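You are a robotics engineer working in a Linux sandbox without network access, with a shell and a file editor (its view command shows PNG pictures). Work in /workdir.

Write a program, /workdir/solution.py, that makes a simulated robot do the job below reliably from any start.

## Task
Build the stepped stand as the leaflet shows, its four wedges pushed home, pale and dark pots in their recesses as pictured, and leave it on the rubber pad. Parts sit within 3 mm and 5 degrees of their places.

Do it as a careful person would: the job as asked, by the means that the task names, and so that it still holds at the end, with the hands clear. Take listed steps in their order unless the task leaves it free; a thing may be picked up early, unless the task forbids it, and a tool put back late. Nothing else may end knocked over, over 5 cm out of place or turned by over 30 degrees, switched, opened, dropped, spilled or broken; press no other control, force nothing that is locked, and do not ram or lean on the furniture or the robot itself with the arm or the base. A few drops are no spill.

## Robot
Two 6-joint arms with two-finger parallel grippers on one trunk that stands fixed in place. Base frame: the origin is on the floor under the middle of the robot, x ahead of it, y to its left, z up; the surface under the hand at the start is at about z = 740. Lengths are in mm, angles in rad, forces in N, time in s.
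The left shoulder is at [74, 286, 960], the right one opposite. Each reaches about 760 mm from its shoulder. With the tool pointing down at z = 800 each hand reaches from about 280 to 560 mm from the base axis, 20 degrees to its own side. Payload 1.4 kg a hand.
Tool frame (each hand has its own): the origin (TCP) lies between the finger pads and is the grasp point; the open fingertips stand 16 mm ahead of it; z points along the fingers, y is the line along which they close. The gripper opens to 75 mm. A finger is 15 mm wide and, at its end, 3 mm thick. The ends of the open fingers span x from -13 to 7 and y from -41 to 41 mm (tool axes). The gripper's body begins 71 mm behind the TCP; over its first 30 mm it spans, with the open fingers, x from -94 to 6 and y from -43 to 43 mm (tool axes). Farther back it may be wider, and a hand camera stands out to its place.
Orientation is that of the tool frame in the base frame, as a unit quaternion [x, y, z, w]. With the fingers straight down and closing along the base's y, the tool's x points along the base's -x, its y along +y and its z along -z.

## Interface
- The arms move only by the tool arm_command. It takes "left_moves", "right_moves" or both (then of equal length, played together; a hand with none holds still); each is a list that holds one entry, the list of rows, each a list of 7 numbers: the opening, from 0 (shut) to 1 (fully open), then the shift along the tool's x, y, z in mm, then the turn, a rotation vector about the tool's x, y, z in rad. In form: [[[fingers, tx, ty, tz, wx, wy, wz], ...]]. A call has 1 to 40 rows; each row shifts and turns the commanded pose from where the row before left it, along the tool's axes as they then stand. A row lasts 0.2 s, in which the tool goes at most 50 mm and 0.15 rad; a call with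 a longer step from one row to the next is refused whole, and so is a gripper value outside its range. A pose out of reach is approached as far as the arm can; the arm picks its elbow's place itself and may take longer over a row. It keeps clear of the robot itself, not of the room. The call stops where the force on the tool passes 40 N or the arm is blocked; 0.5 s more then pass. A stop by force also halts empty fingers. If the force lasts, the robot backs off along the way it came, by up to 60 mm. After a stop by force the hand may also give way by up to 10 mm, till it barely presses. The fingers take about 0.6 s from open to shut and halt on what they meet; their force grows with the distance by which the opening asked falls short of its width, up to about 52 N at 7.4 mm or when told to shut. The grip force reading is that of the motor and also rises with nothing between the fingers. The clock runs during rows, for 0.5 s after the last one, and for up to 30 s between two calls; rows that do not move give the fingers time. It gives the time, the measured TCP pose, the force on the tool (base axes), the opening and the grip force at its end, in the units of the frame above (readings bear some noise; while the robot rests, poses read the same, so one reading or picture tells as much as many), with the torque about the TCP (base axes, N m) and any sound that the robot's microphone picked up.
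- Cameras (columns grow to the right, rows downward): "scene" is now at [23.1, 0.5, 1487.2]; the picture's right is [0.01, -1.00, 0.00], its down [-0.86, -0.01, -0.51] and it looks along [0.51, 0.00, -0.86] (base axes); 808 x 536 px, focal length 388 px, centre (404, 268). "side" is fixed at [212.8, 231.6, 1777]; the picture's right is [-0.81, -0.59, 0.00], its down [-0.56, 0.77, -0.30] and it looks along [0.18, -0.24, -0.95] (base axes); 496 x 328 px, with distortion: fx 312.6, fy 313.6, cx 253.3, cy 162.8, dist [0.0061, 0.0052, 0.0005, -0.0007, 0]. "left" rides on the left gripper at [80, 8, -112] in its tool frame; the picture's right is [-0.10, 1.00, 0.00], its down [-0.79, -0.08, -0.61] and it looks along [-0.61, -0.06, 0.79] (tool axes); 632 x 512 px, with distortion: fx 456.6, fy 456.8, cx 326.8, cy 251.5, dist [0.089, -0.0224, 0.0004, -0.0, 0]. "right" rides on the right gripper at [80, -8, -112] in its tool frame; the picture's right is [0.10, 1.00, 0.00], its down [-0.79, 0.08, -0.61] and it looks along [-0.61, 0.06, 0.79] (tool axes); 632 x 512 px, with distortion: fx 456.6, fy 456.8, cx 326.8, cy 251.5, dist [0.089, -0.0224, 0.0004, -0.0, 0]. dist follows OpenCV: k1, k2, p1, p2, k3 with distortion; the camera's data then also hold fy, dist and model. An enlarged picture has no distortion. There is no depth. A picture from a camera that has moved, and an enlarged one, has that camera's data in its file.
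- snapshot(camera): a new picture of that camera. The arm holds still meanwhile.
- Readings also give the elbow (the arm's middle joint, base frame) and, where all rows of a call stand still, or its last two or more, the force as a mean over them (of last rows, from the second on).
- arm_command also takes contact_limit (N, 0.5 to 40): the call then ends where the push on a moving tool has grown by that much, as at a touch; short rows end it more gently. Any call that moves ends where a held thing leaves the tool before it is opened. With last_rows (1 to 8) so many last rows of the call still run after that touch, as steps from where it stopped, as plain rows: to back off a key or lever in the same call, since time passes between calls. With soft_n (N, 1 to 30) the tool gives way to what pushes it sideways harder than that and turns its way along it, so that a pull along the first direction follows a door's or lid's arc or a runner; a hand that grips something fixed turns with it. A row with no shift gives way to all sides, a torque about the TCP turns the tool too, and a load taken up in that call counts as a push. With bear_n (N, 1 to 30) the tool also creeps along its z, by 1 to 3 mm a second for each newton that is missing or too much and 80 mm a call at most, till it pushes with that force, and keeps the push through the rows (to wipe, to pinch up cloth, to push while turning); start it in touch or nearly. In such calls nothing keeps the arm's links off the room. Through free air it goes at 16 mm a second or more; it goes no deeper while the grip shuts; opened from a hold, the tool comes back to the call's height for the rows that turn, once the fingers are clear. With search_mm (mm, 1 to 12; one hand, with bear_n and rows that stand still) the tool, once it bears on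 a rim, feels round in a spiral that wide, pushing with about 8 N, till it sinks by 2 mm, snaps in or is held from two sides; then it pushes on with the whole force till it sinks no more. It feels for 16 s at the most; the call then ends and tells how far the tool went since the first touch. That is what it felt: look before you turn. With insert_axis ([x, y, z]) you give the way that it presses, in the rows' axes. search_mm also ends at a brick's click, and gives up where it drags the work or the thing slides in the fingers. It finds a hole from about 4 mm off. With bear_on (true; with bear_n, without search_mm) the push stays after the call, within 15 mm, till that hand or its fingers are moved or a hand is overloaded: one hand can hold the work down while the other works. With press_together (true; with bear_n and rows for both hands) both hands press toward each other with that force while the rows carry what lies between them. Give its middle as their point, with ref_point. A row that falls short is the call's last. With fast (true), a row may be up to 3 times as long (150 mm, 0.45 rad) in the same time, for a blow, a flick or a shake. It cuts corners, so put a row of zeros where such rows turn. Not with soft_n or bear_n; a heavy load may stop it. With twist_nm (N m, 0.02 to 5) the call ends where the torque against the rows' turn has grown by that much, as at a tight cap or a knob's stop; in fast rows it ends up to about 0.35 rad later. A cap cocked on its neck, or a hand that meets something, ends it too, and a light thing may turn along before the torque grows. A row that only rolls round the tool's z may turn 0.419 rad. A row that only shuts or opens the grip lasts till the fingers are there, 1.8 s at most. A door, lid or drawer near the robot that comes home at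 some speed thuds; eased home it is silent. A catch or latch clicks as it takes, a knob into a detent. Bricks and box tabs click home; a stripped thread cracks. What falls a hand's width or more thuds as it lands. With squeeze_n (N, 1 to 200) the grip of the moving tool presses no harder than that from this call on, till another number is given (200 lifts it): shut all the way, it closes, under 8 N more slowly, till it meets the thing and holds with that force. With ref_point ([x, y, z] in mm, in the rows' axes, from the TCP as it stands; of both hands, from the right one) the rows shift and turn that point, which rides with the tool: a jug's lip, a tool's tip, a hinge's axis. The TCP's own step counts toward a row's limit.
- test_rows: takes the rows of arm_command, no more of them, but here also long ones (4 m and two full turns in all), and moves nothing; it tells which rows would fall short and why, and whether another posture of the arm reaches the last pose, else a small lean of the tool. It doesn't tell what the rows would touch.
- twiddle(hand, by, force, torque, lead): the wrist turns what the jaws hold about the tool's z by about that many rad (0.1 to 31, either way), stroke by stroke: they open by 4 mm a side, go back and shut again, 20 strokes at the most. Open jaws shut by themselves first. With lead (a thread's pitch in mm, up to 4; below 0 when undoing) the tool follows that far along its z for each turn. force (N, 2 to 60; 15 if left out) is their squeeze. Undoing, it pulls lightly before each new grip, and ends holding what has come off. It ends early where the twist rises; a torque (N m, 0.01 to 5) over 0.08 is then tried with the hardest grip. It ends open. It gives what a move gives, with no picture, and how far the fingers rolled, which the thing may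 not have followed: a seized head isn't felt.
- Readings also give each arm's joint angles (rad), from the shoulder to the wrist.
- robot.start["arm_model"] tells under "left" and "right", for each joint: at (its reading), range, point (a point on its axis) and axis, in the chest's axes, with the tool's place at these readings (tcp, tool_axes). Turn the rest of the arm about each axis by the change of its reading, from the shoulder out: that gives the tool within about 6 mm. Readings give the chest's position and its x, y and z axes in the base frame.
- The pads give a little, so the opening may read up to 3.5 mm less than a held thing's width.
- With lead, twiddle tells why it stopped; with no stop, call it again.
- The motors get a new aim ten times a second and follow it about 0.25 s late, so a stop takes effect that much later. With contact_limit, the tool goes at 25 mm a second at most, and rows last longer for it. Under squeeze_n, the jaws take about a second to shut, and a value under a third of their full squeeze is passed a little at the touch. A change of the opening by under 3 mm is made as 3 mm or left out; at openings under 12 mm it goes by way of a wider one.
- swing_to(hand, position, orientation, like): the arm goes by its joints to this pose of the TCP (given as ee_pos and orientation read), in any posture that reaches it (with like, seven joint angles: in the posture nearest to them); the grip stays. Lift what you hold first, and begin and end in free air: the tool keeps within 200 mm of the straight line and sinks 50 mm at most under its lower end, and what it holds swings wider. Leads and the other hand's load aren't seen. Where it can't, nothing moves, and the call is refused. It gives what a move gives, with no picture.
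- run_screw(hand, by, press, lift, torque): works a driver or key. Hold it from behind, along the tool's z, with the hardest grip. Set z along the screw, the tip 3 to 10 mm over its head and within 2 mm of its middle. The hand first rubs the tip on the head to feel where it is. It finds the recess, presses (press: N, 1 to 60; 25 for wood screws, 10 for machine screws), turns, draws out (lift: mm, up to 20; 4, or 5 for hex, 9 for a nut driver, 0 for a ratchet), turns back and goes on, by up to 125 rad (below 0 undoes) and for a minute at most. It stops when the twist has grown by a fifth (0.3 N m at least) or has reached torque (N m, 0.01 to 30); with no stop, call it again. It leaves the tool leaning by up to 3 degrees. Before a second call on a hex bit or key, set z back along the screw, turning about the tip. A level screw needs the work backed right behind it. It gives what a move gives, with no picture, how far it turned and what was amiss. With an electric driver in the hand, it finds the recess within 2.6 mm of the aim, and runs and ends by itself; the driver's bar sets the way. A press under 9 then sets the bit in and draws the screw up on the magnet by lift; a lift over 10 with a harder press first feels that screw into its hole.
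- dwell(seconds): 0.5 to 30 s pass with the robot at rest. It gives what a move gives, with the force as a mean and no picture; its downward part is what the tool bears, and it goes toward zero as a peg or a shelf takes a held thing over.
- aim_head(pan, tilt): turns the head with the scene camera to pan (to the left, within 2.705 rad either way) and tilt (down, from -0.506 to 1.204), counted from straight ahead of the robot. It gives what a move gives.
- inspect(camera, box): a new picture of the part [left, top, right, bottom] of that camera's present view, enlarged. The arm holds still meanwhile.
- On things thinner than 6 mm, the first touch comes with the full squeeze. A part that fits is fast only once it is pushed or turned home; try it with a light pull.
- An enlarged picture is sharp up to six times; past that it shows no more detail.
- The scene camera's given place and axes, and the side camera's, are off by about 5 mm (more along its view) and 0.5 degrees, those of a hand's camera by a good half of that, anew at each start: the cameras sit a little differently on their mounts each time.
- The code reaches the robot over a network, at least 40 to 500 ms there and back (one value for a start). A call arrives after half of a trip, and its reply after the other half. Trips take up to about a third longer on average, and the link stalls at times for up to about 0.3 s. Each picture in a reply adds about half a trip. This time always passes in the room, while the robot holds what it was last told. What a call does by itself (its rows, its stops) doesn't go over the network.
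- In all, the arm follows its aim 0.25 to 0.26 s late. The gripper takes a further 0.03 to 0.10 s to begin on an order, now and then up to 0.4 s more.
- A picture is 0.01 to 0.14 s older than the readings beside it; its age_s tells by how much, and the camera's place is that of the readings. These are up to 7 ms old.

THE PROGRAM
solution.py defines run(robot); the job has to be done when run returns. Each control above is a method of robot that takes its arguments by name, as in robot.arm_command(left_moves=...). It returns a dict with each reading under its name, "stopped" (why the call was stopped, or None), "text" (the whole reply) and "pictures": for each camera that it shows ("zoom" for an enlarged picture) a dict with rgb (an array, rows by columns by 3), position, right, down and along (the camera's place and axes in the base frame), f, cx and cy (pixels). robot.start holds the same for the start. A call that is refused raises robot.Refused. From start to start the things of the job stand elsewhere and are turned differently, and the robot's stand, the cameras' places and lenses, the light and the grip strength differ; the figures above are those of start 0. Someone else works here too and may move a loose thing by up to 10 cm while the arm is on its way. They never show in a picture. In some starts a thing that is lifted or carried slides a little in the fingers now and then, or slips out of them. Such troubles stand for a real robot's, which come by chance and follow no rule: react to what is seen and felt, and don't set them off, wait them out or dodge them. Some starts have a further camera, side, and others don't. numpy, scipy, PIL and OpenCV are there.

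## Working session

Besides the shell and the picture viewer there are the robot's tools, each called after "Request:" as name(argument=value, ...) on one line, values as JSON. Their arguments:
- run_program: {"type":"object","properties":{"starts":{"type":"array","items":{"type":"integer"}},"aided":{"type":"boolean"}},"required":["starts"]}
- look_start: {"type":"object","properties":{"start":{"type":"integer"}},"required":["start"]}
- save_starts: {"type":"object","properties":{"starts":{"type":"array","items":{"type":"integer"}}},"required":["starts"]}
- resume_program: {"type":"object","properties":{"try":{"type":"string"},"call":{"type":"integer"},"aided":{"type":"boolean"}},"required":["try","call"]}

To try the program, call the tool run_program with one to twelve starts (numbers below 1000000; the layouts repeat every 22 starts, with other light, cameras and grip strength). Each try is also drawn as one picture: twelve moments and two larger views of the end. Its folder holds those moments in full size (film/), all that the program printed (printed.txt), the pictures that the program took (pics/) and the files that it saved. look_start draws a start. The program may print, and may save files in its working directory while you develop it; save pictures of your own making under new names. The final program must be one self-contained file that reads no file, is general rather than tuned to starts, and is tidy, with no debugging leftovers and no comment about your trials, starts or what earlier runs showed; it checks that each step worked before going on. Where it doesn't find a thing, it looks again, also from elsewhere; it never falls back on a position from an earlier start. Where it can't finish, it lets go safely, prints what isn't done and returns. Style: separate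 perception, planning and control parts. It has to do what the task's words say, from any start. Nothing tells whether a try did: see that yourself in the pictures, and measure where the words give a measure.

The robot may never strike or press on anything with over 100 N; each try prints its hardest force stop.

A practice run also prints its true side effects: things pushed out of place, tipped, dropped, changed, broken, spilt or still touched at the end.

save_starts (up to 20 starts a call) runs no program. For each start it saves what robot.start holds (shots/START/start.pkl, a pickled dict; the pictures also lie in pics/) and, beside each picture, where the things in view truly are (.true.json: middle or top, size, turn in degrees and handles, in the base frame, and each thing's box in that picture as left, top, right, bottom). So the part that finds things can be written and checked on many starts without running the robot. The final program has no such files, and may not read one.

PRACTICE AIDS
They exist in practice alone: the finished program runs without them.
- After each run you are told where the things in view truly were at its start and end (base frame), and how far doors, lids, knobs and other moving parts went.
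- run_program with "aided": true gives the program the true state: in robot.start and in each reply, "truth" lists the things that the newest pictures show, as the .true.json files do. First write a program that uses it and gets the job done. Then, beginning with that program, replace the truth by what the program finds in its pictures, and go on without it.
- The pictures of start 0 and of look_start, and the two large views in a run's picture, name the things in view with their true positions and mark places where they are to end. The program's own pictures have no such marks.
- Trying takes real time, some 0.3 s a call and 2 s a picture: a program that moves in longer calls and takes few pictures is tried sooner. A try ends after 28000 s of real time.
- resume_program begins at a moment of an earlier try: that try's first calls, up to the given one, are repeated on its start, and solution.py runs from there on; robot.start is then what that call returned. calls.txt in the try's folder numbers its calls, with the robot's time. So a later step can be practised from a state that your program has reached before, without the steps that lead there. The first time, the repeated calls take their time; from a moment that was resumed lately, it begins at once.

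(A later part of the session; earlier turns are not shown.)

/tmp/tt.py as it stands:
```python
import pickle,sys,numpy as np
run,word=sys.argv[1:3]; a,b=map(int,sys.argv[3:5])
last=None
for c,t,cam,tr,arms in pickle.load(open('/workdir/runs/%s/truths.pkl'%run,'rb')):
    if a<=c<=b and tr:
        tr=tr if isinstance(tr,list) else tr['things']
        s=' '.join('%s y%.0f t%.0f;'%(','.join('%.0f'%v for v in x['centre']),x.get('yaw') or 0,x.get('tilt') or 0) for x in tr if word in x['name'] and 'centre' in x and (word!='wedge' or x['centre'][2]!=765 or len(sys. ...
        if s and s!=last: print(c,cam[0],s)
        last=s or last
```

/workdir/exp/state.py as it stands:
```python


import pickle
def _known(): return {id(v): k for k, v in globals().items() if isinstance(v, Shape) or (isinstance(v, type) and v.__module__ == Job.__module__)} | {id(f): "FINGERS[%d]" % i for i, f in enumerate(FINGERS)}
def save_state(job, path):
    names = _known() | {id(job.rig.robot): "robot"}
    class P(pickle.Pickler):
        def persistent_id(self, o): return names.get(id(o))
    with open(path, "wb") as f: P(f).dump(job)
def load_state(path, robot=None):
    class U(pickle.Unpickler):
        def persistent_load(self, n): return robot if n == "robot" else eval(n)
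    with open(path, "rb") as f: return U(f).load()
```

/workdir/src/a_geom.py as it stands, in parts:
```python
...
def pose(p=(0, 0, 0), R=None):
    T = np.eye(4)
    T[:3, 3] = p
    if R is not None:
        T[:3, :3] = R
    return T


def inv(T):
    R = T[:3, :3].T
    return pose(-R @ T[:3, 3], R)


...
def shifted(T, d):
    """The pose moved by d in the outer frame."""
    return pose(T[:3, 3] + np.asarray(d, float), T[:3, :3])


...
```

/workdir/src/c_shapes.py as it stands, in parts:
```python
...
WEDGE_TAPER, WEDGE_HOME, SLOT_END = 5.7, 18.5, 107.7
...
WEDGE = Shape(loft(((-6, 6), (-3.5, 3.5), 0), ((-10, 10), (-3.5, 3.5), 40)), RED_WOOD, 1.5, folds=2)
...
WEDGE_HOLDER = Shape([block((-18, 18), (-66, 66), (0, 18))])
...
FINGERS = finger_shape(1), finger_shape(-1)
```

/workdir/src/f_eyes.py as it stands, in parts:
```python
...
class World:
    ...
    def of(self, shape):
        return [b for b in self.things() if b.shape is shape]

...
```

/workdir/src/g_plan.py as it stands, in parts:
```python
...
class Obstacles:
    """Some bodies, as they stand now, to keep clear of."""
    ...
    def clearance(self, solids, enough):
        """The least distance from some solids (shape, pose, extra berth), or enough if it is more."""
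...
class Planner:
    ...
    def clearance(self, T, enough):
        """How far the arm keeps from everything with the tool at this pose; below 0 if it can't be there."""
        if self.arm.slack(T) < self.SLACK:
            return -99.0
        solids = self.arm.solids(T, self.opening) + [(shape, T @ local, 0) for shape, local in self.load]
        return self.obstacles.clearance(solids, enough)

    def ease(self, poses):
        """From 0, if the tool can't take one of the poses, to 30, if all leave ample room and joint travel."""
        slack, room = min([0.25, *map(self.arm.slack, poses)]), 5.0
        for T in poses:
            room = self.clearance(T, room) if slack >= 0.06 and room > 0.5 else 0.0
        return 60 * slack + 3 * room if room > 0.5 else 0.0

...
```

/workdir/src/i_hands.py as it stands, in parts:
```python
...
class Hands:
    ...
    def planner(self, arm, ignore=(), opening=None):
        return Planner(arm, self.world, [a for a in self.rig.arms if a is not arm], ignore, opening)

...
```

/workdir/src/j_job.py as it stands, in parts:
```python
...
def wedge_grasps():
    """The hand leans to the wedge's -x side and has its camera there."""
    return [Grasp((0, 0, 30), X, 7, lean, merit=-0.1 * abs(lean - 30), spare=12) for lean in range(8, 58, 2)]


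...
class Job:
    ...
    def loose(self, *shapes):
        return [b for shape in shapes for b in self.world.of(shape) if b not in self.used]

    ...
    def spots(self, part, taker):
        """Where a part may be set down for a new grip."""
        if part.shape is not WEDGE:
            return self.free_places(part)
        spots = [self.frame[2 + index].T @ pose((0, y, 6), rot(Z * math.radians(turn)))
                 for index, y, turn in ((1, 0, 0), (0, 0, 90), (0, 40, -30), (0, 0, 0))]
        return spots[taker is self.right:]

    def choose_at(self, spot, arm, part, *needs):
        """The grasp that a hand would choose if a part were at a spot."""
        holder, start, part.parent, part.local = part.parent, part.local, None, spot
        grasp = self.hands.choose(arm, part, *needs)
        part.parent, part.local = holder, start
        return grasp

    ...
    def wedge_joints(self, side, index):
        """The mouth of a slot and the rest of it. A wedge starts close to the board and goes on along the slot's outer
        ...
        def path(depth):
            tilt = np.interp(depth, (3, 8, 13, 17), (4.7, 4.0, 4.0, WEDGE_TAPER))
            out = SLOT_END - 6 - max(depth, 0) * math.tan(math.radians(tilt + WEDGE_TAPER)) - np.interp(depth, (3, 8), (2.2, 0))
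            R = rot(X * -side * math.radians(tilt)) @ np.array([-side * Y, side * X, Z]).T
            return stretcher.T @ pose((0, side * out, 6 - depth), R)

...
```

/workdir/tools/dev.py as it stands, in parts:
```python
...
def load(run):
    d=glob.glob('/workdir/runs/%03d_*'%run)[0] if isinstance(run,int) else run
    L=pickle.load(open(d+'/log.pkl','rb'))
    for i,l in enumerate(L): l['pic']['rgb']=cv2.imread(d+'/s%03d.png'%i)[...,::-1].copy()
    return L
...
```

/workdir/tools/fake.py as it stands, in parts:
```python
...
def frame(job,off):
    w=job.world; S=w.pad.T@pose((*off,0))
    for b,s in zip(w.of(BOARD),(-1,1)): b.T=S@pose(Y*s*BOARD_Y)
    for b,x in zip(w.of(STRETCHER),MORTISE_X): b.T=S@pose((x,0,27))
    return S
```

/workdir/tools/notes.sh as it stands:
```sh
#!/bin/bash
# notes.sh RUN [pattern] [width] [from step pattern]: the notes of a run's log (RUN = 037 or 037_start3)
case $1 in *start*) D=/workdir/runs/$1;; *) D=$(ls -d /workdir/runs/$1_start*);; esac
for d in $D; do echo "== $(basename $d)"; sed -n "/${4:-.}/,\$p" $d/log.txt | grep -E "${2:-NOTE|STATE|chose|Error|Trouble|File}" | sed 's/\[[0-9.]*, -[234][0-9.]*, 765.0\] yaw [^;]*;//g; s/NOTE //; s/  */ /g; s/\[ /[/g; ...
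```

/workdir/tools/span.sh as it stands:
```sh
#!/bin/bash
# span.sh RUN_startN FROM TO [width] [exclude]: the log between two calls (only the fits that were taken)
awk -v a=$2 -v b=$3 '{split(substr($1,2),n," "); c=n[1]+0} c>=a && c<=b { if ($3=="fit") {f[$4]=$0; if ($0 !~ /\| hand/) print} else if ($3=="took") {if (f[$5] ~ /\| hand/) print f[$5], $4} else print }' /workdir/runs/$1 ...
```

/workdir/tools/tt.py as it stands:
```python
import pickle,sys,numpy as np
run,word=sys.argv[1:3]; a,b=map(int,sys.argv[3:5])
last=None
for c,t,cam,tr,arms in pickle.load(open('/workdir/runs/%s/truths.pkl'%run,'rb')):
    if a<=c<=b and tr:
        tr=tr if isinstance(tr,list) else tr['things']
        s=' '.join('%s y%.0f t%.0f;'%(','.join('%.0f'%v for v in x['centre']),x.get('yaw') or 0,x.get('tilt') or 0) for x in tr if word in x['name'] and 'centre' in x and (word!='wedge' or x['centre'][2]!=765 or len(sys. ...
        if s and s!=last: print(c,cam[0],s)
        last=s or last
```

Request:
resume_program(try="044_start58", call=427, aided=true)

```text
start 58: the program ran to its end; ended at 1062 s after 270 calls; force stops 0; side effects: none; picture: runs/047_start58/film.png
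truly, at the start (base frame, mm): rubber pad top [415.0, -100.0, 744.0], turned -90.0 degrees; stepped side board middle [400.0, -279.0, 847.0], turned 0.0 degrees; stepped side board middle [400.0, -331.0, 847.0], turned 0.0 degrees; tenoned stretcher middle [576.0, 169.0, 746.0], turned -89.0 degrees; tenoned stretcher middle [636.0, 185.0, 746.0], turned -87.0 degrees; wedge middle [570.0, -359.0, 765.0], turned 0.0 degrees; wedge middle [570.0, -393.0, 765.0], turned 0.0 degrees; wedge middle [570.0, -427.0, 765.0], turned 0.0 degrees; wedge middle [570.0, -461.0, 765.0], turned 0.0 degrees; step shelf middle [306.0, 170.0, 745.0], turned -86.0 degrees; pale little pot middle [399.0, -393.0, 768.0], turned 107.0 degrees; dark little pot middle [307.0, -402.0, 768.0], turned 152.0 degrees; step shelf middle [403.0, 175.0, 745.0], turned -83.0 degrees; dark little pot middle [636.0, -288.0, 768.0], turned 171.0 degrees; pale little pot middle [373.0, -480.0, 768.0], turned -101.0 degrees; step shelf middle [491.0, 162.0, 745.0], turned -90.0 degrees
truly, at the end (base frame, mm): rubber pad top [415.0, -100.0, 744.0], turned -90.0 degrees; stepped side board middle [416.0, -215.0, 847.0], turned 4.0 degrees; stepped side board middle [405.0, -48.0, 847.0], turned 4.0 degrees; tenoned stretcher middle [470.0, -127.0, 772.0], turned -86.0 degrees; tenoned stretcher middle [346.0, -135.0, 772.0], turned -86.0 degrees; wedge middle [352.0, -235.0, 780.0], turned 92.0 degrees; wedge middle [339.0, -35.0, 778.0], turned -86.0 degrees; wedge middle [477.0, -227.0, 780.0], turned 92.0 degrees; wedge middle [464.0, -26.0, 783.0], turned -86.0 degrees; step shelf middle [306.0, 170.0, 745.0], turned -86.0 degrees; pale little pot middle [399.0, -393.0, 768.0], turned 107.0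 degrees; dark little pot middle [307.0, -402.0, 768.0], turned 152.0 degrees; step shelf middle [403.0, 175.0, 745.0], turned -83.0 degrees; dark little pot middle [636.0, -288.0, 768.0], turned 171.0 degrees; pale little pot middle [373.0, -480.0, 768.0], turned -101.0 degrees; step shelf middle [491.0, 162.0, 745.0], turned -90.0 degrees
696 step 13 <run_path>.Lost: the wedge went astray
```

```bash
cd /workdir; python3 tools/wr.py 047_start58 -11 | head -30; python3 tools/wr.py 047_start58 11 | head -30;  N=30 tools/notes.sh 047_start58 "STATE|TROUBLE|found|rocked|watch \[" 150
```

```text
492 line  [-0.5 -0. 0. ] -0.96 | x-0.8 out101.0 deep-3 tilt4 yaw-1 | s z772 t0 yaw1.0 | b t90 z847
503 driv  11.47  | x1.2 out101.0 deep11 tilt3 yaw-1 | s z773 t0 yaw1.0 | b t90 z847
514 driv  19.11  | x0.3 out100.0 deep18 tilt5 yaw-1 | s z772 t1 yaw1.0 | b t90 z847
519 left  wedge True 19.10 [ 0.1 0. -0.6] [ | x0.3 out100.0 deep18 tilt4 yaw-1 | s z772 t1 yaw1.0 | b t89 z847
580 line  [0.3 0.9 0. ] -1.33 | x-1.2 out103.0 deep-1 tilt5 yaw+2 | s z772 t0 yaw1.0 | b t92 z847
590 driv  7.35  | x-1.2 out102.0 deep7 tilt5 yaw+1 | s z772 t0 yaw1.0 | b t94 z847
600 driv  12.03  | x-0.2 out101.0 deep13 tilt5 yaw+1 | s z773 t0 yaw1.0 | b t96 z847
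610 driv  13.25  | x-1.2 out101.0 deep14 tilt6 yaw+1 | s z773 t0 yaw1.0 | b t95 z847
621 driv  again 13.43  | x0.5 out101.0 deep15 tilt7 yaw+0 | s z773 t0 yaw2.0 | b t94 z847
632 driv  again 14.11  | x-0.4 out102.1 deep20 tilt11 yaw+0 | s z776 t3 yaw2.0 | b t90 z847
645 driv  again 14.32  | x-1.7 out101.2 deep21 tilt10 yaw+1 | s z777 t3 yaw3.0 | b t91 z847
650 left  wedge True 15.17 [ 0.9 -0.4 3.3]  | x1.1 out101.2 deep15 tilt8 yaw+0 | s z772 t0 yaw4.0 | b t92 z847
== 047_start58
[427 0s] STATE wedge -1 1 step 12
[431 645s] watch [402.4 -121.3 744. ] [-0. 0. 0.9] [-0.2 -85.9 0. ] [-0. 0. -0.1] 0.85 [0. 86.5 0.1] [0.3 0. 0.4] 0.81
[519 775s] STATE wedge 1 1 step 13
[522 782s] watch [402.6 -121.1 744. ] [-0. 0. 1.] [-0.3 -86.2 0. ] [-0.6 0. 0. ] 0.85 [-0.1 86.4 0.1] [0.3 0. 0.4] 0.81
[650 983s] TROUBLE the wedge does not sit in its place
[656 994s] watch [411. -132.9 744. ] [0. 0.1 3.2] [0. -87.5 0.1] [-1.1 0. 0. ] 0.86 [-0.2 86.5 0. ] [2.2 -0. 0.2] 0.82
[656 994s] found None
[658 994s] watch [411.2 -133.4 744. ] [0. 0.1 3.3] [-0.1 -87. 0. ] [-1.1 0. -0.1] 0.86 [-0.2 87. 0.1] [2.2 -0. 0.1] 0.82
[660 1001s] TROUBLE the wedge went astray [466.3 -31.5 761.5] [-2.2 -5.7 -86.8] [352, -235, 780] yaw 92.0 tilt 4 z [759, 800]; [339, -35, 778] yaw -86
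[667 1014s] watch [411.2 -133.5 744. ] [0. 0.1 3.3] [-0.1 -86.9 0. ] [-1.1 0. -0.1] 0.85 [-0.2 87.1 0.1] [2.2 -0. 0.1] 0.82
[668 1014s] found [466.9 -30.8 761.5] [-2.2 -5.6 -85. ]
[670 1014s] watch [411.2 -133.5 744. ] [0. 0.1 3.3] [-0.1 -86.9 0. ] [-1.1 0. -0.1] 0.85 [-0.2 87.1 0.1] [2.2 -0. 0.1] 0.83
[672 1021s] TROUBLE the wedge went astray [466.3 -31.5 761.5] [-2.1 -5.7 -86.8] [352, -235, 780] yaw 92.0 tilt 4 z [759, 800]; [339, -35, 778] yaw -86
[678 1033s] watch [411.2 -133.5 744. ] [0. 0.1 3.3] [-0.1 -86.9 0. ] [-1.1 0. -0.1] 0.86 [-0.2 87.1 0.1] [2.2 -0. 0.1] 0.82
[679 1033s] found [466.9 -30.8 761.5] [-2.2 -5.6 -85. ]
[681 1033s] watch [411.2 -133.5 744. ] [0. 0.1 3.3] [-0.1 -86.9 0. ] [-1.1 0. -0.1] 0.85 [-0.2 87.1 0.1] [2.2 -0. 0.1] 0.82
[683 1040s] TROUBLE the wedge went astray [466.3 -31.5 761.5] [-2.2 -5.7 -86.8] [352, -235, 780] yaw 92.0 tilt 4 z [759, 800]; [339, -35, 778] yaw -86
[690 1053s] watch [411.2 -133.5 744. ] [-0. 0.1 3.3] [-0.1 -86.9 0. ] [-1.1 0. -0.1] 0.85 [-0.2 87.1 0.1] [2.2 -0. 0.1] 0.82
[691 1053s] found [466.9 -30.8 761.5] [-2.2 -5.6 -85. ]
[693 1053s] watch [411.2 -133.5 744. ] [-0. 0.1 3.3] [-0.1 -86.9 0. ] [-1.1 0. -0.1] 0.85 [-0.2 87.1 0.1] [2.2 -0. 0.1] 0.83
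[696 1061s] TROUBLE the wedge went astray [466.3 -31.5 761.5] [-2.2 -5.7 -86.8] [352, -235, 780] yaw 92.0 tilt 4 z [759, 800]; [339, -35, 778] yaw -86
```

```bash
cd /workdir && N=45 tools/span.sh 047_start58 555 602 150 "> (route)|fit |drive " | grep -v "^\[[0-9]*\] >" | head -40; ls runs/047_start58/pics | sed -n '1,400p' | awk -F_ '$1>=150 && $1<=176' | grep png | tr '\n' ' '; cat src/g_plan.py | sed -n 1,110p
```

```text
[555] l 3 at [464.7 -120.6 836.1] miss [-0.7 -0.1 -0.2] F [-0.1 0.4 0.5] o 19.00
[557] l 4 at [465 -120.5 824.2] miss [-0.9 0.2 -1.6] F [-0.1 0 -0.9] o 19.00
[558] l 3 at [465.1 -119.9 823.4] miss [-0.9 -0.4 -0.9] F [-0.6 -0.6 0.5] o 19.00
[559] l 3 at [463.8 -119.9 820.5] miss [0.3 -0.4 -0.4] F [1.1 -0.4 0.1] o 19.00
[560] l 1 at [464.1 -119.7 820.3] miss [0 -0.6 -0.3] F [0.4 0.2 0.7] o 6.10
[561] l 6 at [463.2 -119.5 841.6] miss [0.9 -0.2 3.7] F [-0.9 0.2 -0.5] o 6.10
[562] route [[447.0, -41.0, 938.0], [458.0, -1.0, 933.0]] 0.9s
[563] l 30 at [454.6 -3.2 931.7] miss [3.5 1.8 1.7] F [-2.2 -0.3 -0.6] o 6.10
[564] l 3 at [457.3 -1.4 933.2] miss [0.8 0 0.3] F [-1 1.3 0.1] o 6.10
[567] l 11 at [460.9 -6.5 833.9] miss [-2.1 -1.2 -0.7] F [0.5 0.3 -0.7] o 6.10
[570] l 4 at [460.1 -11.5 825.7] miss [-0.6 -1.2 -1.5] F [-0.3 1.6 0.5] o 6.10
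[571] l 3 at [459.7 -12.5 823.3] miss [-0.2 -0.2 0.9] F [-0.2 1.5 0.6] o 6.10
[572] l 8 at [460.1 -11.8 821 ] miss [-0.5 -0.8 -0.5] F [-1.1 1.3 0.4] o 6.10
[574] line [1.8 1.5 0 ] -1.16
[575] l 8 at [459.8 -11.4 820.6] miss [-0 -1.4 -0.1] F [-2 1.1 0.9] o 6.10
[577] line [0.3 1.6 0 ] -1.26
[578] l 8 at [459.7 -13.1 820.8] miss [0.2 0.3 -0.2] F [-1.3 2.6 1.6] o 6.10
[580] line [0.3 0.9 0 ] -1.33
[581] l 6 at [460.6 -14.8 818.8] miss [-0.5 1.6 -4.1] F [-2.2 1.9 3.8] o 6.10
[582] l 5 at [460.8 -13.7 817.9] miss [-0.7 0.1 -3 ] F [-1.3 0.7 5 ] o 6.10
[583] l 5 at [460.8 -13 814 ] miss [-0.8 -1 0.1] F [-1 1.3 6.9] o 6.10
[584] l 5 at [460.2 -13.3 813.5] miss [-0.1 -0.4 -0.9] F [0.1 2.2 6.4] o 6.10
[585] l 5 at [459.9 -12.9 809.8] miss [0.3 -1 2.8] F [-0.1 1.2 9.1] o 6.10
[586] l 5 at [460.1 -13 810.3] miss [-0.1 -0.9 2.3] F [-0.5 1.7 8.2] o 6.10
[587] l 5 at [459.8 -12.9 809.5] miss [0 -1.2 3.1] F [0.5 1.8 8.9] o 6.10
[588] l 5 at [459.8 -14.7 813.3] miss [0.3 1.9 -1 ] F [0.2 0.3 -1.1] o 6.10
[590] driven 7.35 
[591] l 6 at [461 -14.8 811.1] miss [-0.3 -0.1 -5.2] F [-1.2 4.4 4.3] o 6.10
[592] l 5 at [461.4 -13.1 809.7] miss [-0.7 -2 -2.4] F [-0.5 1.7 7.3] o 6.10
[593] l 5 at [461.5 -12.9 808.1] miss [-0.9 -2.9 -2.3] F [-1 0.3 8.7] o 6.10
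[594] l 5 at [460.8 -12.5 806 ] miss [-0.3 -3.7 -1.9] F [-0.4 0.8 10.8] o 6.10
[595] l 5 at [460 -13.6 804.6] miss [0.5 -2.8 -2.7] F [-0.8 0.4 11.6] o 6.10
[596] l 5 at [459.8 -12.9 802.6] miss [0.6 -4.3 -1.9] F [-1.8 2.5 15.3] o 6.10
[597] l 5 at [459.4 -12.9 802 ] miss [0.8 -4.2 -2.1] F [-0.8 1.6 14.8] o 6.10
[598] l 6 at [460.6 -16.1 807.4] miss [0.1 1.1 -1.9] F [-2.2 2.1 0.9] o 6.10
[600] driven 12.03 
[601] l 6 at [460.9 -17.3 806.7] miss [0.8 0.9 -5.6] F [-1.8 3.2 3.8] o 6.10
[602] l 6 at [462.9 -13.7 804.9] miss [-1.3 -3 -2 ] F [-2 0.4 6 ] o 6.10


# ---------------------------------------------------------------- planning: clearance, grasps and routes

def hand_pose(point, front, lean=0.0, tip=0.0):
    """The tool at a point, its camera behind it as seen along the level direction front. Its fingers lean to the
    front by lean and, across that, to the left by tip (degrees)."""
    front = unit(front)
    level = np.array([-front, np.cross(Z, front), -Z]).T
    return pose(point, rot(front * math.radians(tip)) @ level @ rot(Y * -math.radians(lean)))


def finger_poses(opening):
    return [(shape, pose(Y * side * opening / 2)) for shape, side in zip(FINGERS, (1, -1))]


def separation(a, b, b_in_a, enough):
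    """The distance between two shapes, or enough if it is more."""
    for solid, points in ((a, apply(b_in_a, b.outline)), (b, apply(inv(b_in_a), a.outline))):
        points = points[((points > solid.low - enough) & (points < solid.high + enough)).all(1)]
        if len(points):
            enough = min(enough, solid.distance(points).min())
    return enough


def overlap(a, b):
    """How deep the boxes round two bodies lie in each other."""
    axes = np.hstack([a.T[:3, :3], b.T[:3, :3]])
    p, q = (body.at(body.shape.corners) @ axes for body in (a, b))
    return (np.minimum(p.max(0), q.max(0)) - np.maximum(p.min(0), q.min(0))).min()


class Obstacles:
    """Some bodies, as they stand now, to keep clear of."""

    def __init__(self, bodies):
        self.solids = [(b.shape, inv(b.T)) for b in bodies]
        corners = np.array([b.at(b.shape.corners) for b in bodies]).reshape(-1, 8, 3)
        self.low, self.high = corners.min(1), corners.max(1)

    def clearance(self, solids, enough):
        """The least distance from some solids (shape, pose, extra berth), or enough if it is more."""
        for shape, T, berth in solids:
            corners, reach = apply(T, shape.corners), enough + berth
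            near = ((self.low < corners.max(0) + reach) & (self.high > corners.min(0) - reach)).all(1)
            for i in np.flatnonzero(near):
                other, back = self.solids[i]
                enough = separation(other, shape.hull, back @ T, enough + berth) - berth
                if enough <= 0:
                    return enough
        return enough


class Planner:
    """Judges poses of one arm, with what it holds, against all else in the room."""

    SLACK, ROOM = 0.04, 12.0

    def __init__(self, arm, world, others, ignore=(), opening=None):
        self.arm = arm
        self.opening = max(arm.opening, arm.order) if opening is None else opening
        self.load = [(b.shape, inv(arm.tool.T) @ b.T) for b in world.parts if arm.tool in b.chain() and b not in ignore]
        bodies = world.things() + world.fences + [b for other in others for b in other.bodies()]
        self.obstacles = Obstacles([b for b in bodies if b not in ignore and arm.tool not in b.chain()])

    def clearance(self, T, enough):
        """How far the arm keeps from everything with the tool at this pose; below 0 if it can't be there."""
        if self.arm.slack(T) < self.SLACK:
            return -99.0
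        solids = self.arm.solids(T, self.opening) + [(shape, T @ local, 0) for shape, local in self.load]
        return self.obstacles.clearance(solids, enough)

    def ease(self, poses):
        """From 0, if the tool can't take one of the poses, to 30, if all leave ample room and joint travel."""
        slack, room = min([0.25, *map(self.arm.slack, poses)]), 5.0
        for T in poses:
            room = self.clearance(T, room) if slack >= 0.06 and room > 0.5 else 0.0
        return 60 * slack + 3 * room if room > 0.5 else 0.0

    def _passable(self, A, B, margin):
        d, w = gap(A, B)
        n = 2 + int(np.linalg.norm(d) / 12 + np.linalg.norm(w) / 0.07)
        for s in sorted(np.arange(1, n) / n, key=lambda s: abs(s - 0.5)):
            T = between(A, B, s)
            if self.clearance(T, margin(T)) < margin(T) - 0.01:
                return False
        return True

    def _waypoints(self, A, B, count):
        rng = np.random.default_rng(count)
        points = [shifted(T, Z * up) for T in (A, B) for up in (25, 50, 90, 140, 200)]
        qa, qb = self.arm.posture(A), self.arm.posture(B)
        for _ in range(count):
            s = np.clip(rng.uniform(-0.25, 1.25), 0, 1)
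            R = rot(Y * -rng.uniform(0, 0.5) * (rng.random() < 0.3)) @ self.arm.kin.forward(qa + s * (qb - qa))[:3, :3]
            p = between(A, B, s)[:3, 3] + rng.normal(0, 0.3 * count ** 0.5 * 15, 3) * (1, 1, 0) + Z * rng.uniform(0, 240)
            points.append(pose(p, R))
        return points

    def clear_above(self, T, room=ROOM):
        """The nearest pose straight above that has the room, or as much of it as is to be had."""
        here = self.clearance(T, room)
        best, top = T, here
        for up in range(10, 130, 10):
            have = self.clearance(shifted(T, Z * up), room) if top < room - 0.04 * up else -99.0
            if have < min(here, 4) - 1.5:
                break
            if have - 0.04 * up > top + 1:
                best, top = shifted(T, Z * up), have - 0.04 * up
        return best
```

```bash
cd /workdir && grep -E "^\[(588|589|590|598|599|600) " runs/047_start58/log.txt | grep fit | cut -c1-230; cat > /tmp/cl.py <<'E'
import sys,pickle,numpy as np,glob
src=''.join(open(f).read() for f in sorted(glob.glob('/workdir/src/*.py')))+open('/workdir/exp/state.py').read()
exec(src)
np.set_printoptions(precision=1,suppress=True,linewidth=200)
job=load_state('/workdir/runs/047_start58/state_519.pkl')
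tr=pickle.load(open('/workdir/runs/047_start58/truths.pkl','rb'))
arm=job.left; B=job.boards[1]
print(B.T)
for c,t,cam,T,arms in tr:
    if cam=='left' and 565<c<650:
        tool=arms['left'][0]
        out=[]
        for name,shape,TT in [('f+',FINGERS[0],tool@pose(Y*3)),('f-',FINGERS[1],tool@pose(-Y*3)),('palm',arm.tool.shape,tool)]:
            out.append('%s %.1f'%(name,Obstacles([B]).clearance([(shape,TT,0)],40)))
        R=inv(B.T)@tool
        print(c,R[:3,3],'z',R[:3,2].round(2)*100,*out)
E
python3 /tmp/cl.py
```

```text
[590 892s]   fit 77 0.5s 309/0.79 734/0.74 | hand 56/0.86 d[1.2 1.2 0.3] [ 0.1 -0.4 -0.2]; wedge 56/0.86 d[ 0.2 -0.   0.1] [-0.  -0.4  0. ]; stand 524/0.66 d[ 0.2 -1.1  0. ] [ 0. -0.  0.]; board 0/0.00 d[0. 0. 0.] [0. 0. 0.]
[590 892s]   fit 78 0.5s 306/0.80 724/0.87 | hand 52/0.85 d[1.3 1.1 0.3] [ 0.  -0.3 -0.1]; wedge 52/0.85 d[ 0.6 -0.1  1.3] [-0.  -1.3  0. ]; stand 519/0.87 d[ 0.1 -0.4  0. ] [ 0.  -0.  -0.2]; board 0/0.00 d[0. 0. 0.] [0. 0. 0.]
[590 892s]   fit 79 0.5s 308/0.80 720/0.87 | hand 53/0.84 d[1.4 1.2 0.4] [ 0.  -0.3 -0.1]; wedge 53/0.84 d[ 0.2 -0.   0.1] [-0.  -0.2  0. ]; stand 516/0.87 d[ 0.2 -1.2  0. ] [ 0.  -0.  -0.1]; board 0/0.00 d[0. 0. 0.] [0. 0. 0.]
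[600 907s]   fit 80 0.5s 394/0.81 696/0.71 | hand 36/0.76 d[ 0.6  1.1 -0.5] [ 0.2 -0.3  0.1]; wedge 36/0.76 d[ 1. -0.  0.] [-0.  -0.4  0. ]; stand 524/0.65 d[ 0.3 -0.6  0. ] [ 0.  -0.  -0.2]; board 0/0.00 d[0. 0. 0.] [0. 0. 0.]
[600 907s]   fit 81 0.5s 365/0.83 701/0.87 | hand 32/0.89 d[0.1 0.8 0.1] [ 0.1 -0.2  0.1]; wedge 32/0.89 d[ 1.1  0.1 -3.8] [ 0.3 -0.8  0.1]; stand 523/0.87 d[ 0.2 -1.2  0. ] [ 0.  -0.  -0.2]; board 0/0.00 d[0. 0. 0.] [0. 0. 0.]
[600 907s]   fit 82 0.5s 382/0.82 704/0.86 | hand 42/0.81 d[0.1 1.  0.2] [ 0.1 -0.2  0.1]; wedge 42/0.81 d[-0.  -0.  -0.1] [ 0.1  0.4 -0.5]; stand 527/0.87 d[ 0.4 -1.2  0. ] [ 0.  -0.  -0.2]; board 0/0.00 d[0. 0. 0.] [0. 0. 0.]
[[  1.   -0.    0.  401.2]
 [  0.    1.   -0.  -34.9]
 [ -0.    0.    1.  744.1]
 [  0.    0.    0.    1. ]]
568 [60.3 27.4 89.7] z [  3. -88. -48.] f+ 3.9 f- 3.8 palm 23.8
573 [59.3 22.  76.9] z [  3. -88. -48.] f+ -1.5 f- -1.5 palm 18.6
576 [59.1 22.4 76.4] z [  2. -88. -48.] f+ -1.0 f- -1.1 palm 19.0
579 [58.9 20.8 76.6] z [  1. -88. -48.] f+ -2.7 f- -2.7 palm 17.7
589 [59.  19.1 69.2] z [  1. -88. -48.] f+ -4.4 f- -4.4 palm 16.4
599 [59.8 17.7 63.3] z [  0. -88. -48.] f+ -4.5 f- -4.4 palm 13.2
609 [58.8 16.7 62.1] z [  1. -88. -47.] f+ -5.4 f- -5.4 palm 13.7
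620 [59.8 15.  61.1] z [  1. -90. -44.] f+ -4.9 f- -5.0 palm 15.0
631 [60.5 18.2 59.4] z [  1. -93. -38.] f+ -3.6 f- -3.7 palm 24.7
644 [61.9 13.3 59.4] z [  4. -92. -39.] f+ -5.4 f- -5.6 palm 19.4
649 [65.9 19.9 84.9] z [  5. -92. -39.] f+ -3.5 f- -3.8 palm 26.4
```

```bash
cd /workdir && grep -E "^\[(5[2-7][0-9]) " runs/047_start58/log.txt | grep -E "fit |took|chose|> (take|let_go|pass)" | sed 's/  */ /g; s/\[ /[/g' | cut -c1-170 | tail -42; python3 tools/tt.py 047_start58 wedge 540 566 | cut -c1-200 | tail -8
```

```text
[522 782s] > take right wedge 
[524 789s] fit 49 0.1s 316/0.80 | hand 0/0.00 d[0.2 1.4 0.1] [-0.3 -0.1 -0.1]; wedge 71/0.84 d[-0.1 0.9 -0. ] [1.3 0.6 1.7]
[524 789s] fit 50 0.1s 316/0.80 | hand 0/0.00 d[0.3 1.1 0.8] [-0.5 -0.3 -0.1]; wedge 72/0.84 d[-0.5 1.1 -0. ] [1.9 0.8 2.2]
[524 789s] took calm 49
[529 794s] fit 51 0.1s 287/0.77 | hand 0/0.00 d[-0.1 0.2 0.4] [-0.3 0.1 0. ]; wedge 43/0.85 d[-0.1 0.1 -0. ] [1.1 -0. 0.1]
[529 794s] fit 52 0.1s 285/0.77 | hand 0/0.00 d[-0.1 0.1 0.4] [-0.4 0.1 0. ]; wedge 43/0.86 d[-0.2 0.5 -0. ] [1.8 0. 0.4]
[529 794s] took calm 51
[536 803s] fit 53 0.1s 278/0.77 | hand 51/0.83 d[0.4 0.1 0.4] [-0.2 0. 0. ]; wedge 51/0.83 d[0.5 -0.2 0.3] [0.3 0.5 -0.6]
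[536 803s] fit 54 0.1s 275/0.77 | hand 46/0.85 d[0.4 0. 0.5] [-0.3 0. 0. ]; wedge 46/0.85 d[0.6 -0.4 0.2] [-0.5 0.9 -0.2]
[536 803s] took calm 53
[538 812s] fit 55 0.2s 593/0.75 | hand 52/0.71 d[0.4 0.3 0.6] [-0.3 -0.3 -0.1]; wedge 52/0.71 d[1.1 -0.1 -0.2] [-0.3 -0.6 -0.2]
[538 812s] fit 56 0.2s 594/0.76 | hand 49/0.78 d[0.4 0.2 0.7] [-0.4 -0.3 -0.1]; wedge 49/0.78 d[2.2 -0.1 -0.8] [-0.8 -0.5 -0.2]
[538 812s] took calm 55
[543 819s] > let_go right
[548 824s] fit 57 0.2s 610/0.75 | hand 0/0.00 d[-0.1 -0.6 0.6] [-0.1 0. -0.2]; wedge 88/0.79 d[2.6 0.4 -0. ] [0.2 0. 2.5]
[548 824s] fit 58 0.2s 610/0.78 | hand 0/0.00 d[-0.1 -0.7 0.6] [-0.2 0. -0.2]; wedge 90/0.91 d[6.7 0.6 -0.6] [0.4 -1. 1.7]
[548 824s] took WIDE 58
[549 829s] chose (array([0., 0., 30.]), 'lean 56', 'merit -2.6') 0.0s
[549 829s] > take left wedge 
[553 840s] fit 59 0.1s 259/0.78 | hand 0/0.00 d[-1.6 -0.1 2.7] [0.1 0.2 0.2]; wedge 39/0.91 d[0.9 -0.5 0. ] [-0.1 3.8 -0.7]
[553 840s] fit 60 0.1s 255/0.79 | hand 0/0.00 d[-1.4 0.1 2.9] [0.3 0.2 0.3]; wedge 39/0.91 d[0.7 -0.5 -0.1] [-0.3 3.9 -1.1]
[553 840s] took calm 59
[556 844s] fit 61 0.2s 340/0.76 | hand 0/0.00 d[-0. -0.4 0.1] [0.3 -0.1 0.1]; wedge 38/0.92 d[0. -0.1 0. ] [-0.7 0.2 -0.2]
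[556 844s] fit 62 0.2s 344/0.76 | hand 0/0.00 d[0.3 0.4 -0.6] [0.6 -0.2 0.2]; wedge 38/0.92 d[0.6 0.4 0.1] [-0.9 0.1 -0.3]
[556 844s] took calm 61
[562 851s] fit 63 0.2s 343/0.77 | hand 36/0.87 d[0.3 0.9 0.2] [0.3 -0. 0.1]; wedge 36/0.87 d[-3.2 -0. -0.1] [0.3 2.3 0. ]
[562 851s] fit 64 0.2s 346/0.77 | hand 37/0.90 d[0.3 1. 0.2] [0.4 -0. 0.1]; wedge 37/0.90 d[-4.2 0.1 -0. ] [0.4 2.6 0.2]
[562 851s] took calm 63
[566 860s] fit 65 0.4s 222/0.73 875/0.81 | hand 96/0.33 d[-1. -0.8 1.2] [0.1 0.1 -0.1]; wedge 96/0.33 d[-1.5 0.2 0.3] [0.1 -0.1 0.2]; stand 625/0.85 d[-0. -0. -0.] [-0. 0
[566 860s] fit 66 0.4s 258/0.73 892/0.88 | hand 115/0.84 d[-0.6 -1. -0.2] [0.4 0.3 -0.2]; wedge 115/0.84 d[-3.9 0.4 0.8] [-0.1 -2. 0.3]; stand 654/0.85 d[-0.4 1.6 -0. ] [
[566 860s] fit 67 0.4s 226/0.73 870/0.88 | hand 90/0.85 d[-0.9 -1.1 0.5] [-0. 0.2 -0.3]; wedge 90/0.85 d[-4.4 0.3 0.9] [0. -2.5 -1.4]; stand 625/0.85 d[-0. 0. -0.] [-0. 0
[566 860s] took WIDE 67
[569 864s] fit 68 0.5s 296/0.80 836/0.87 | hand 90/0.87 d[0.3 0.7 0.9] [0.1 -0.1 -0.2]; wedge 90/0.87 d[-0.1 -0.1 0.1] [-0.2 0.1 0.3]; stand 556/0.86 d[0. -0. -0.] [0. -0
[569 864s] fit 69 0.5s 296/0.81 836/0.87 | hand 89/0.88 d[0.3 0.7 1. ] [0.1 -0.2 -0.2]; wedge 89/0.88 d[-0.2 -0.2 0.1] [-0.3 0.2 0.6]; stand 557/0.86 d[-0. 0. -0.] [-0. 0
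[569 864s] took calm 68
[574 870s] fit 70 0.4s 317/0.79 781/0.74 | hand 78/0.80 d[0.6 1.1 -0. ] [0. -0.3 -0.1]; wedge 78/0.80 d[-0.2 -0.1 -0.1] [-0.1 0.4 -0.1]; stand 538/0.65 d[0. -0.5 0. ] [0.
[574 870s] fit 71 0.5s 317/0.80 784/0.86 | hand 80/0.80 d[0.8 1. -0.3] [-0. -0.2 0. ]; wedge 80/0.80 d[0. -0.1 -0.2] [-0.3 1. 0.5]; stand 539/0.86 d[-0. 0.1 -0. ] [-0. -0
[574 870s] fit 72 0.5s 313/0.80 785/0.86 | hand 80/0.79 d[0.9 1.1 -0.1] [-0. -0.2 0. ]; wedge 80/0.79 d[0.1 -0.1 -0.1] [-0.1 0.3 0.1]; stand 537/0.87 d[-0. -0.2 -0. ] [-0
[574 870s] took WIDE 72
[577 874s] fit 73 0.4s 314/0.80 778/0.87 | hand 76/0.84 d[-0.1 0.3 0.1] [-0. 0.1 0.1]; wedge 76/0.84 d[-0. 0. -0.1] [0. 0.3 0.3]; stand 535/0.86 d[-0. -0. -0.] [0. -0. -0
[577 874s] fit 74 0.4s 316/0.80 774/0.87 | hand 73/0.82 d[-0.1 0.2 -0.1] [-0. 0.2 0.1]; wedge 73/0.82 d[0.1 0.1 -0.2] [0. 0.5 0.4]; stand 537/0.86 d[-0.1 -0. 0. ] [0. -0.
[577 874s] took calm 73
548 r 340,-220,780 y90 t5; 335,-20,778 y-88 t6; 464,-217,780 y90 t4; 467,-117,798 y2 t0;
562 l 340,-220,780 y90 t5; 335,-20,778 y-88 t6; 464,-217,780 y90 t4; 466,-116,819 y2 t0;
565 l 340,-220,780 y90 t5; 335,-20,778 y-88 t6; 464,-217,780 y90 t4; 456,-6,911 y-89 t7;
```

```bash
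cd /workdir && cat tools/mont.py | head -30; cat src/f_eyes.py | sed -n 60,216p
```

```text
import sys, cv2, numpy as np
def mont(ims, out, cols=2, scale=1.0, gain=1.0):
    ims=[cv2.imread(i) if isinstance(i,str) else i for i in ims]
    ims=[cv2.resize(i,None,fx=scale,fy=scale,interpolation=cv2.INTER_AREA if scale<1 else cv2.INTER_CUBIC) for i in ims]
    H=max(i.shape[0] for i in ims); W=max(i.shape[1] for i in ims)
    rows=(len(ims)+cols-1)//cols
    o=np.zeros((rows*H,cols*W,3),np.uint8)
    for k,i in enumerate(ims):
        o[k//cols*H:k//cols*H+i.shape[0],k%cols*W:k%cols*W+i.shape[1]]=i
    if gain!=1: o=np.clip(255*(o/255.)**(1/gain),0,255).astype(np.uint8)
    cv2.imwrite(out,o)
if __name__=="__main__":
    import os; os.path.exists(sys.argv[1]) and os.remove(sys.argv[1])
    mont(sys.argv[5:],sys.argv[1],int(sys.argv[2]),float(sys.argv[3]),float(sys.argv[4]))

    def __init__(self, rig, world):
        self.rig, self.world = rig, world
        self.head = self.wide = None
        self.absent = []

    def face(self, point):
        """Turns the head to a place on the table."""
        self.rig.call("aim_head", pan=math.atan2(point[1], point[0]), tilt=1.04)
        picture = self.rig.picture("scene")
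        self.head = Body("head", None, camera_pose(picture), doubt=spread((5, 5, 8), 0.5))
        self.wide = View(picture, self.head)

    def scene_view(self, points):
        """The scene camera's picture, enlarged round some points."""
        pixels = self.wide.project(points)[0]
        low, high = pixels.min(0) - 4, pixels.max(0) + 4
        half = max(((high - low) / self.wide.size).max(), 1 / 6) * self.wide.size / 2
        half = np.minimum(half, self.wide.size / 2)
        middle = np.clip((low + high) / 2, half, self.wide.size - half)
        return View(self.rig.picture("scene", [int(v) for v in (*(middle - half), *(middle + half))]), self.head)

    def hand_view(self, arm):
        return View(self.rig.picture(arm.side), arm.camera)

    def tiles(self, low, high):
        """Enlarged views that cover a rectangle of the table."""
        xs, ys = (np.linspace(a, b, 1 + math.ceil((b - a) / size)) for a, b, size in zip(low, high, (300, 400)))
        return [self.scene_view(block(x, y, (TABLE_Z, TABLE_Z + 60))) for x in zip(xs, xs[1:]) for y in zip(ys, ys[1:])]

    def fit(self, views, seen, free):
        room = self.world.things() + [b for b in seen if b not in self.world.things() and b.shape.tint != DARK]
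        fingers = [f for arm in self.rig.arms for f in arm.fingers]
        screens = [b for arm in self.rig.arms for b in arm.links + [arm.tool]] + [self.world.trunk]
        return Fit(views, seen, free, room + fingers, screens).solve()

    def wary_fit(self, views, seen, free):
        """A fit that takes the bodies to be undisturbed, but for those that the pictures show clearly better elsewhere
        and, with them, the first."""
        doubts = [b.doubt for b in free]

        def trial(disturbed):
            for body, doubt, share in zip(free, doubts, disturbed):
                body.doubt = doubt + max(0.005, share) * body.surprise
            fit = self.fit(views, seen, free)
            fit.undo()
            for body, doubt in zip(free, doubts):
                body.doubt = doubt
            return fit

        best, wide = trial([0] * len(free)), trial([1] * len(free))
        before, after = (np.array([fit.support(body) for body in (None, *free)]) for fit in (best, wide))
        gains = (after - before)[:, 1] * (np.minimum(before, after)[:, 0] >= 10)
        if gains.max() > 0.12 and gains.sum() > 0.1:
            disturbed = [True, *(gains[2:] > 0.05)]
            best = wide if all(disturbed) else trial(disturbed)
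        best.redo()
        return best

    @staticmethod
    def confirms(fit, body, least=0.5, points=12):
        count, strength = fit.support(body)
        return count >= points and strength >= least

    @staticmethod
    def refutes(fit, body, faintest, points=40):
        count, strength = fit.support(body)
        return count >= points and strength < faintest

    def search(self, views, low, high, name, shape, rest, turns, count=1, least=0.65):
        """Up to so many new bodies of one shape in a rectangle of the table."""
        found, failures, others = [], 0, self.world.things() if shape in (*LOOSE, WEDGE) else self.world.parts
        if count <= 0:
            return found
        apart = max(15, 0.6 * np.ptp(apply(rest, shape.corners), axis=0)[:2].min())
        for score, T in Overhead(views, low, high).candidates(shape, rest, np.radians(turns), count + 14, apart):
            body = Body(name, shape, shifted(T, Z * self.world.rise(apply(T, shape.middle))), doubt=resting_doubt(T))
            if len(found) == count or score < 0.25 or failures > 4:
                break
            if any(overlap(body, other) > 5 for other in others + found):
                continue
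            fit = self.fit(views, [body], [body])
            if self.confirms(fit, body, least, 25):
                fit.keep()
                found.append(body)
            else:
                failures += 1
        return found

    def calibrate_head(self, views):
        """Sets the scene camera's pose by the pad and the parts that lie or stand about it."""
        parts = self.world.parts
        for _ in range(2):
            self.head.doubt = spread((5, 5, 8), 0.5)
            for part in parts:
                part.doubt = ON_TABLE
            self.fit(views, [self.world.pad] + parts, [self.head] + parts).keep()

    def calibrate_hand(self, arm, pictures):
        """Sets a hand camera's pose by its own fingers, seen at several openings."""
        camera = Body("camera", None, arm.camera.local, doubt=arm.camera.doubt)
        for picture, opening in pictures:
            fingers = [Body("finger", shape, T) for shape, T in finger_poses(opening)]
            fit = Fit([View(picture, camera)], fingers, [camera], fingers).solve()
            if fit.support()[1] < 0.5:
                fit.undo()
            else:
                fit.keep()
                camera.doubt = 2 * camera.doubt
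        arm.camera.local = camera.local

    def look(self, arm, free=(), need=None, scene=None, expect=(), faintest=0.45):
        """Measures the hand and some bodies against all that the hand's camera sees, and the scene camera round the
        given points. Tells whether the bodies needed were seen and the expected ones not missed; if not, nothing is
        changed."""
        views = [self.hand_view(arm)] + ([] if scene is None else [self.scene_view(scene)])
        near = [b for b in self.world.things() if b.shape is not TABLE and b.shape is not LEAFLET
                and np.linalg.norm(b.at(b.shape.middle) - arm.tool.at(50 * Z)) < 310]
        arm.tool.doubt = arm.calibration.tool_doubt()
        fit = self.wary_fit(views, near, [arm.tool, *free])
        count, strength = fit.support(view=views[0])
        good = count >= 25 and strength >= min(0.5, faintest + 0.1) and not any(self.refutes(fit, b, faintest) for b in expect) \
            and all(self.confirms(fit, b) for b in (free if need is None else need))
        self.absent = [b for b in near if b.shape in LOOSE and not b.parent and self.refutes(fit, b, 0.2)]
        if good:
            fit.keep()
            seen = arm.tool.T
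            arm.calibration.learn(seen, arm.tool.doubt)
        else:
            fit.undo()
        arm.refresh()
        return good

    def check(self, bodies, least=0.5):
        """Measures some bodies with the scene camera alone; tells whether they were there."""
        fit = self.wary_fit([self.scene_view(corners_of(bodies))], bodies, bodies)
        good = all(self.confirms(fit, b, least, 25) for b in bodies)
        if good:
            fit.keep()
        else:
            fit.undo()
        return good

    def misses(self, view, body, faintest=0.5):
        """Whether a view has a clear sight of a body's place and doesn't show it there."""
        doubt, body.doubt = body.doubt, 0.5 * resting_doubt(body.T)
        fit = self.fit([view], [body], [body])
        fit.undo()
        body.doubt = doubt
        return self.refutes(fit, body, faintest, 25)

    def shade(self, view, body):
        """How light a body looks in a view."""
        inside = np.random.default_rng(0).uniform(0.8 * body.shape.low, 0.8 * body.shape.high, (300, 3))
        points, room = body.at(inside), self.world.things() + [b for arm in self.rig.arms for b in arm.bodies()]
        points = points[first_hits(view.camera.T[:3, 3], points, room)[1] == room.index(body)]
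        return float(np.median(view.sample(view.tones, view.project(points)[0][None]).mean(-1)))
```

```bash
cd /workdir/runs/047_start58 && python3 ../../tools/mont.py /tmp/m.png 2 0.8 1 f058_0.jpg f061_0.jpg f063_0.jpg f067_0.jpg && echo ok
```

```text
ok
```

View /tmp/m.png

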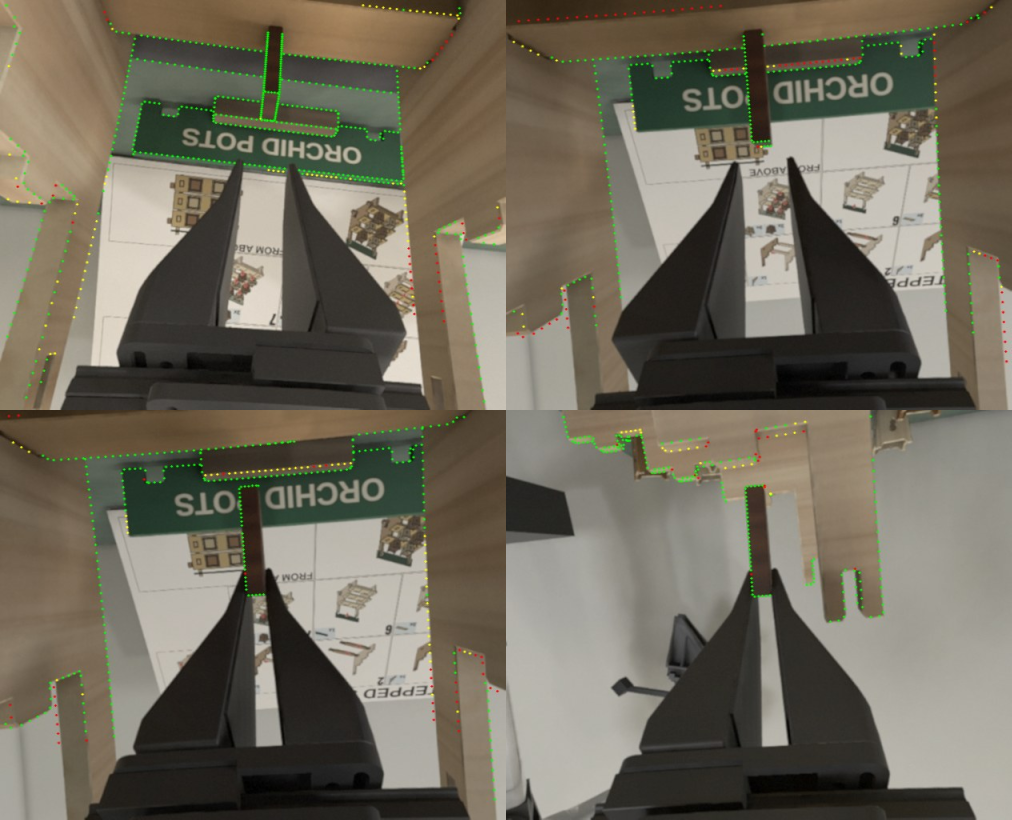

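```bash
cd /workdir && cat > /tmp/cl.py <<'E'
import sys,pickle,numpy as np,glob,re
src=''.join(open(f).read() for f in sorted(glob.glob('/workdir/src/*.py')))+open('/workdir/exp/state.py').read()
exec(src)
np.set_printoptions(precision=1,suppress=True,linewidth=200)
for d in sorted(glob.glob('/workdir/runs/04[04]_start*')):
  log=open(d+'/log.txt').read(); out=[]
  for c,side,index in re.findall(r'\[(\d+) \d+s\] STATE wedge (1) (\d)',log):
    try: job=load_state(d+'/state_%s.pkl'%c)
    except Exception as e: continue
    side,index=int(side),int(index)
    mouth,joint=job.wedge_joints(side,index); st=job.frame[2+index]
    part=max(job.loose(WEDGE), key=lambda b: (bool(b.parent), b.T[1, 3]))
    later=[shifted(joint.path(-14),5*joint.aside),joint.path(WEDGE_HOME)]; ign=job.world.of(WEDGE_HOLDER)+[st]
    r=[]
    for spot in job.spots(part,job.left):
        g=job.choose_at(spot,job.left,part,wedge_grasps(),later,ign)
        r.append('%2.0f'%np.degrees(np.arccos(-g.T[2,2])) if g else '--')
    ok=[np.degrees(np.arccos(-g.T[2,2])) for g in wedge_grasps() if job.hands.planner(job.left,[part,*ign],g.opening).ease([T@g.closed for T in later])>0]
    out.append('%d: %s (slot %s)'%(index,' '.join(r),'%.0f-%.0f'%(min(ok),max(ok)) if ok else '-'))
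  if out: print(d[-7:],job.stand.T[:2,3],' | '.join(out))
E
python3 /tmp/cl.py
```

```text
_start0 [401.9 -13.6] 0: -- -- -- -- (slot -) | 1: 56 56 56 56 (slot 46-56)
start13 [ 345.5 -119.8] 0: -- -- -- -- (slot -) | 1: 56 56 -- -- (slot 46-56)
start14 [ 403.9 -114.3] 0: -- -- -- -- (slot -)
start15 [313.3 -12. ] 0: 54 54 -- -- (slot 54-56)
start16 [397.2 -24.4] 0: -- -- -- -- (slot -) | 1: 56 56 56 48 (slot 48-56)
start17 [362.8 -66.1] 0: -- -- -- -- (slot -) | 1: 56 56 -- -- (slot 46-56)
start18 [404.9 -18.4] 0: -- -- -- -- (slot -) | 1: 56 56 56 56 (slot 46-56)
start19 [348.6 -59.6] 0: 56 56 -- -- (slot 52-56) | 1: 56 56 -- -- (slot 46-56)
start25 [ 302.6 -112.7] 0: -- -- -- -- (slot -) | 1: 56 56 -- -- (slot 46-56)
start34 [390.1 -69.2] 0: -- -- -- -- (slot -) | 1: 56 56 56 -- (slot 46-56)
_start5 [353.4 -65.9] 0: 56 56 -- -- (slot 48-56) | 1: 56 56 -- -- (slot 48-56)
_start6 [355.3  -7.8] 0: -- -- -- -- (slot -) | 1: 56 56 -- -- (slot 48-56)
start24 [414.3 -74.8] 0: 38 38 38 38 (slot 38-56) | 1: -- 56 56 56 (slot 48-56)
start26 [414.7 -23.2] 0: 56 56 56 56 (slot 34-56) | 1: -- 56 56 56 (slot 46-56)
start29 [414.4 -20.7] 0: 56 56 56 56 (slot 54-56) | 1: -- 56 56 56 (slot 48-56)
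start30 [406.1 -13. ] 0: 56 56 56 56 (slot 56-56) | 1: -- 56 56 56 (slot 48-56)
start31 [351.  -61.4] 0: 56 56 -- -- (slot 46-56) | 1: -- 56 -- -- (slot 46-56)
start33 [404.8 -17.1] 0: 56 56 56 56 (slot 48-56)
start35 [ 357.1 -123.3] 0: -- -- -- -- (slot -) | 1: -- 56 -- -- (slot 46-56)
start58 [ 402.4 -121.2] 0: -- -- -- -- (slot -) | 1: -- 56 56 56 (slot 46-56)
```

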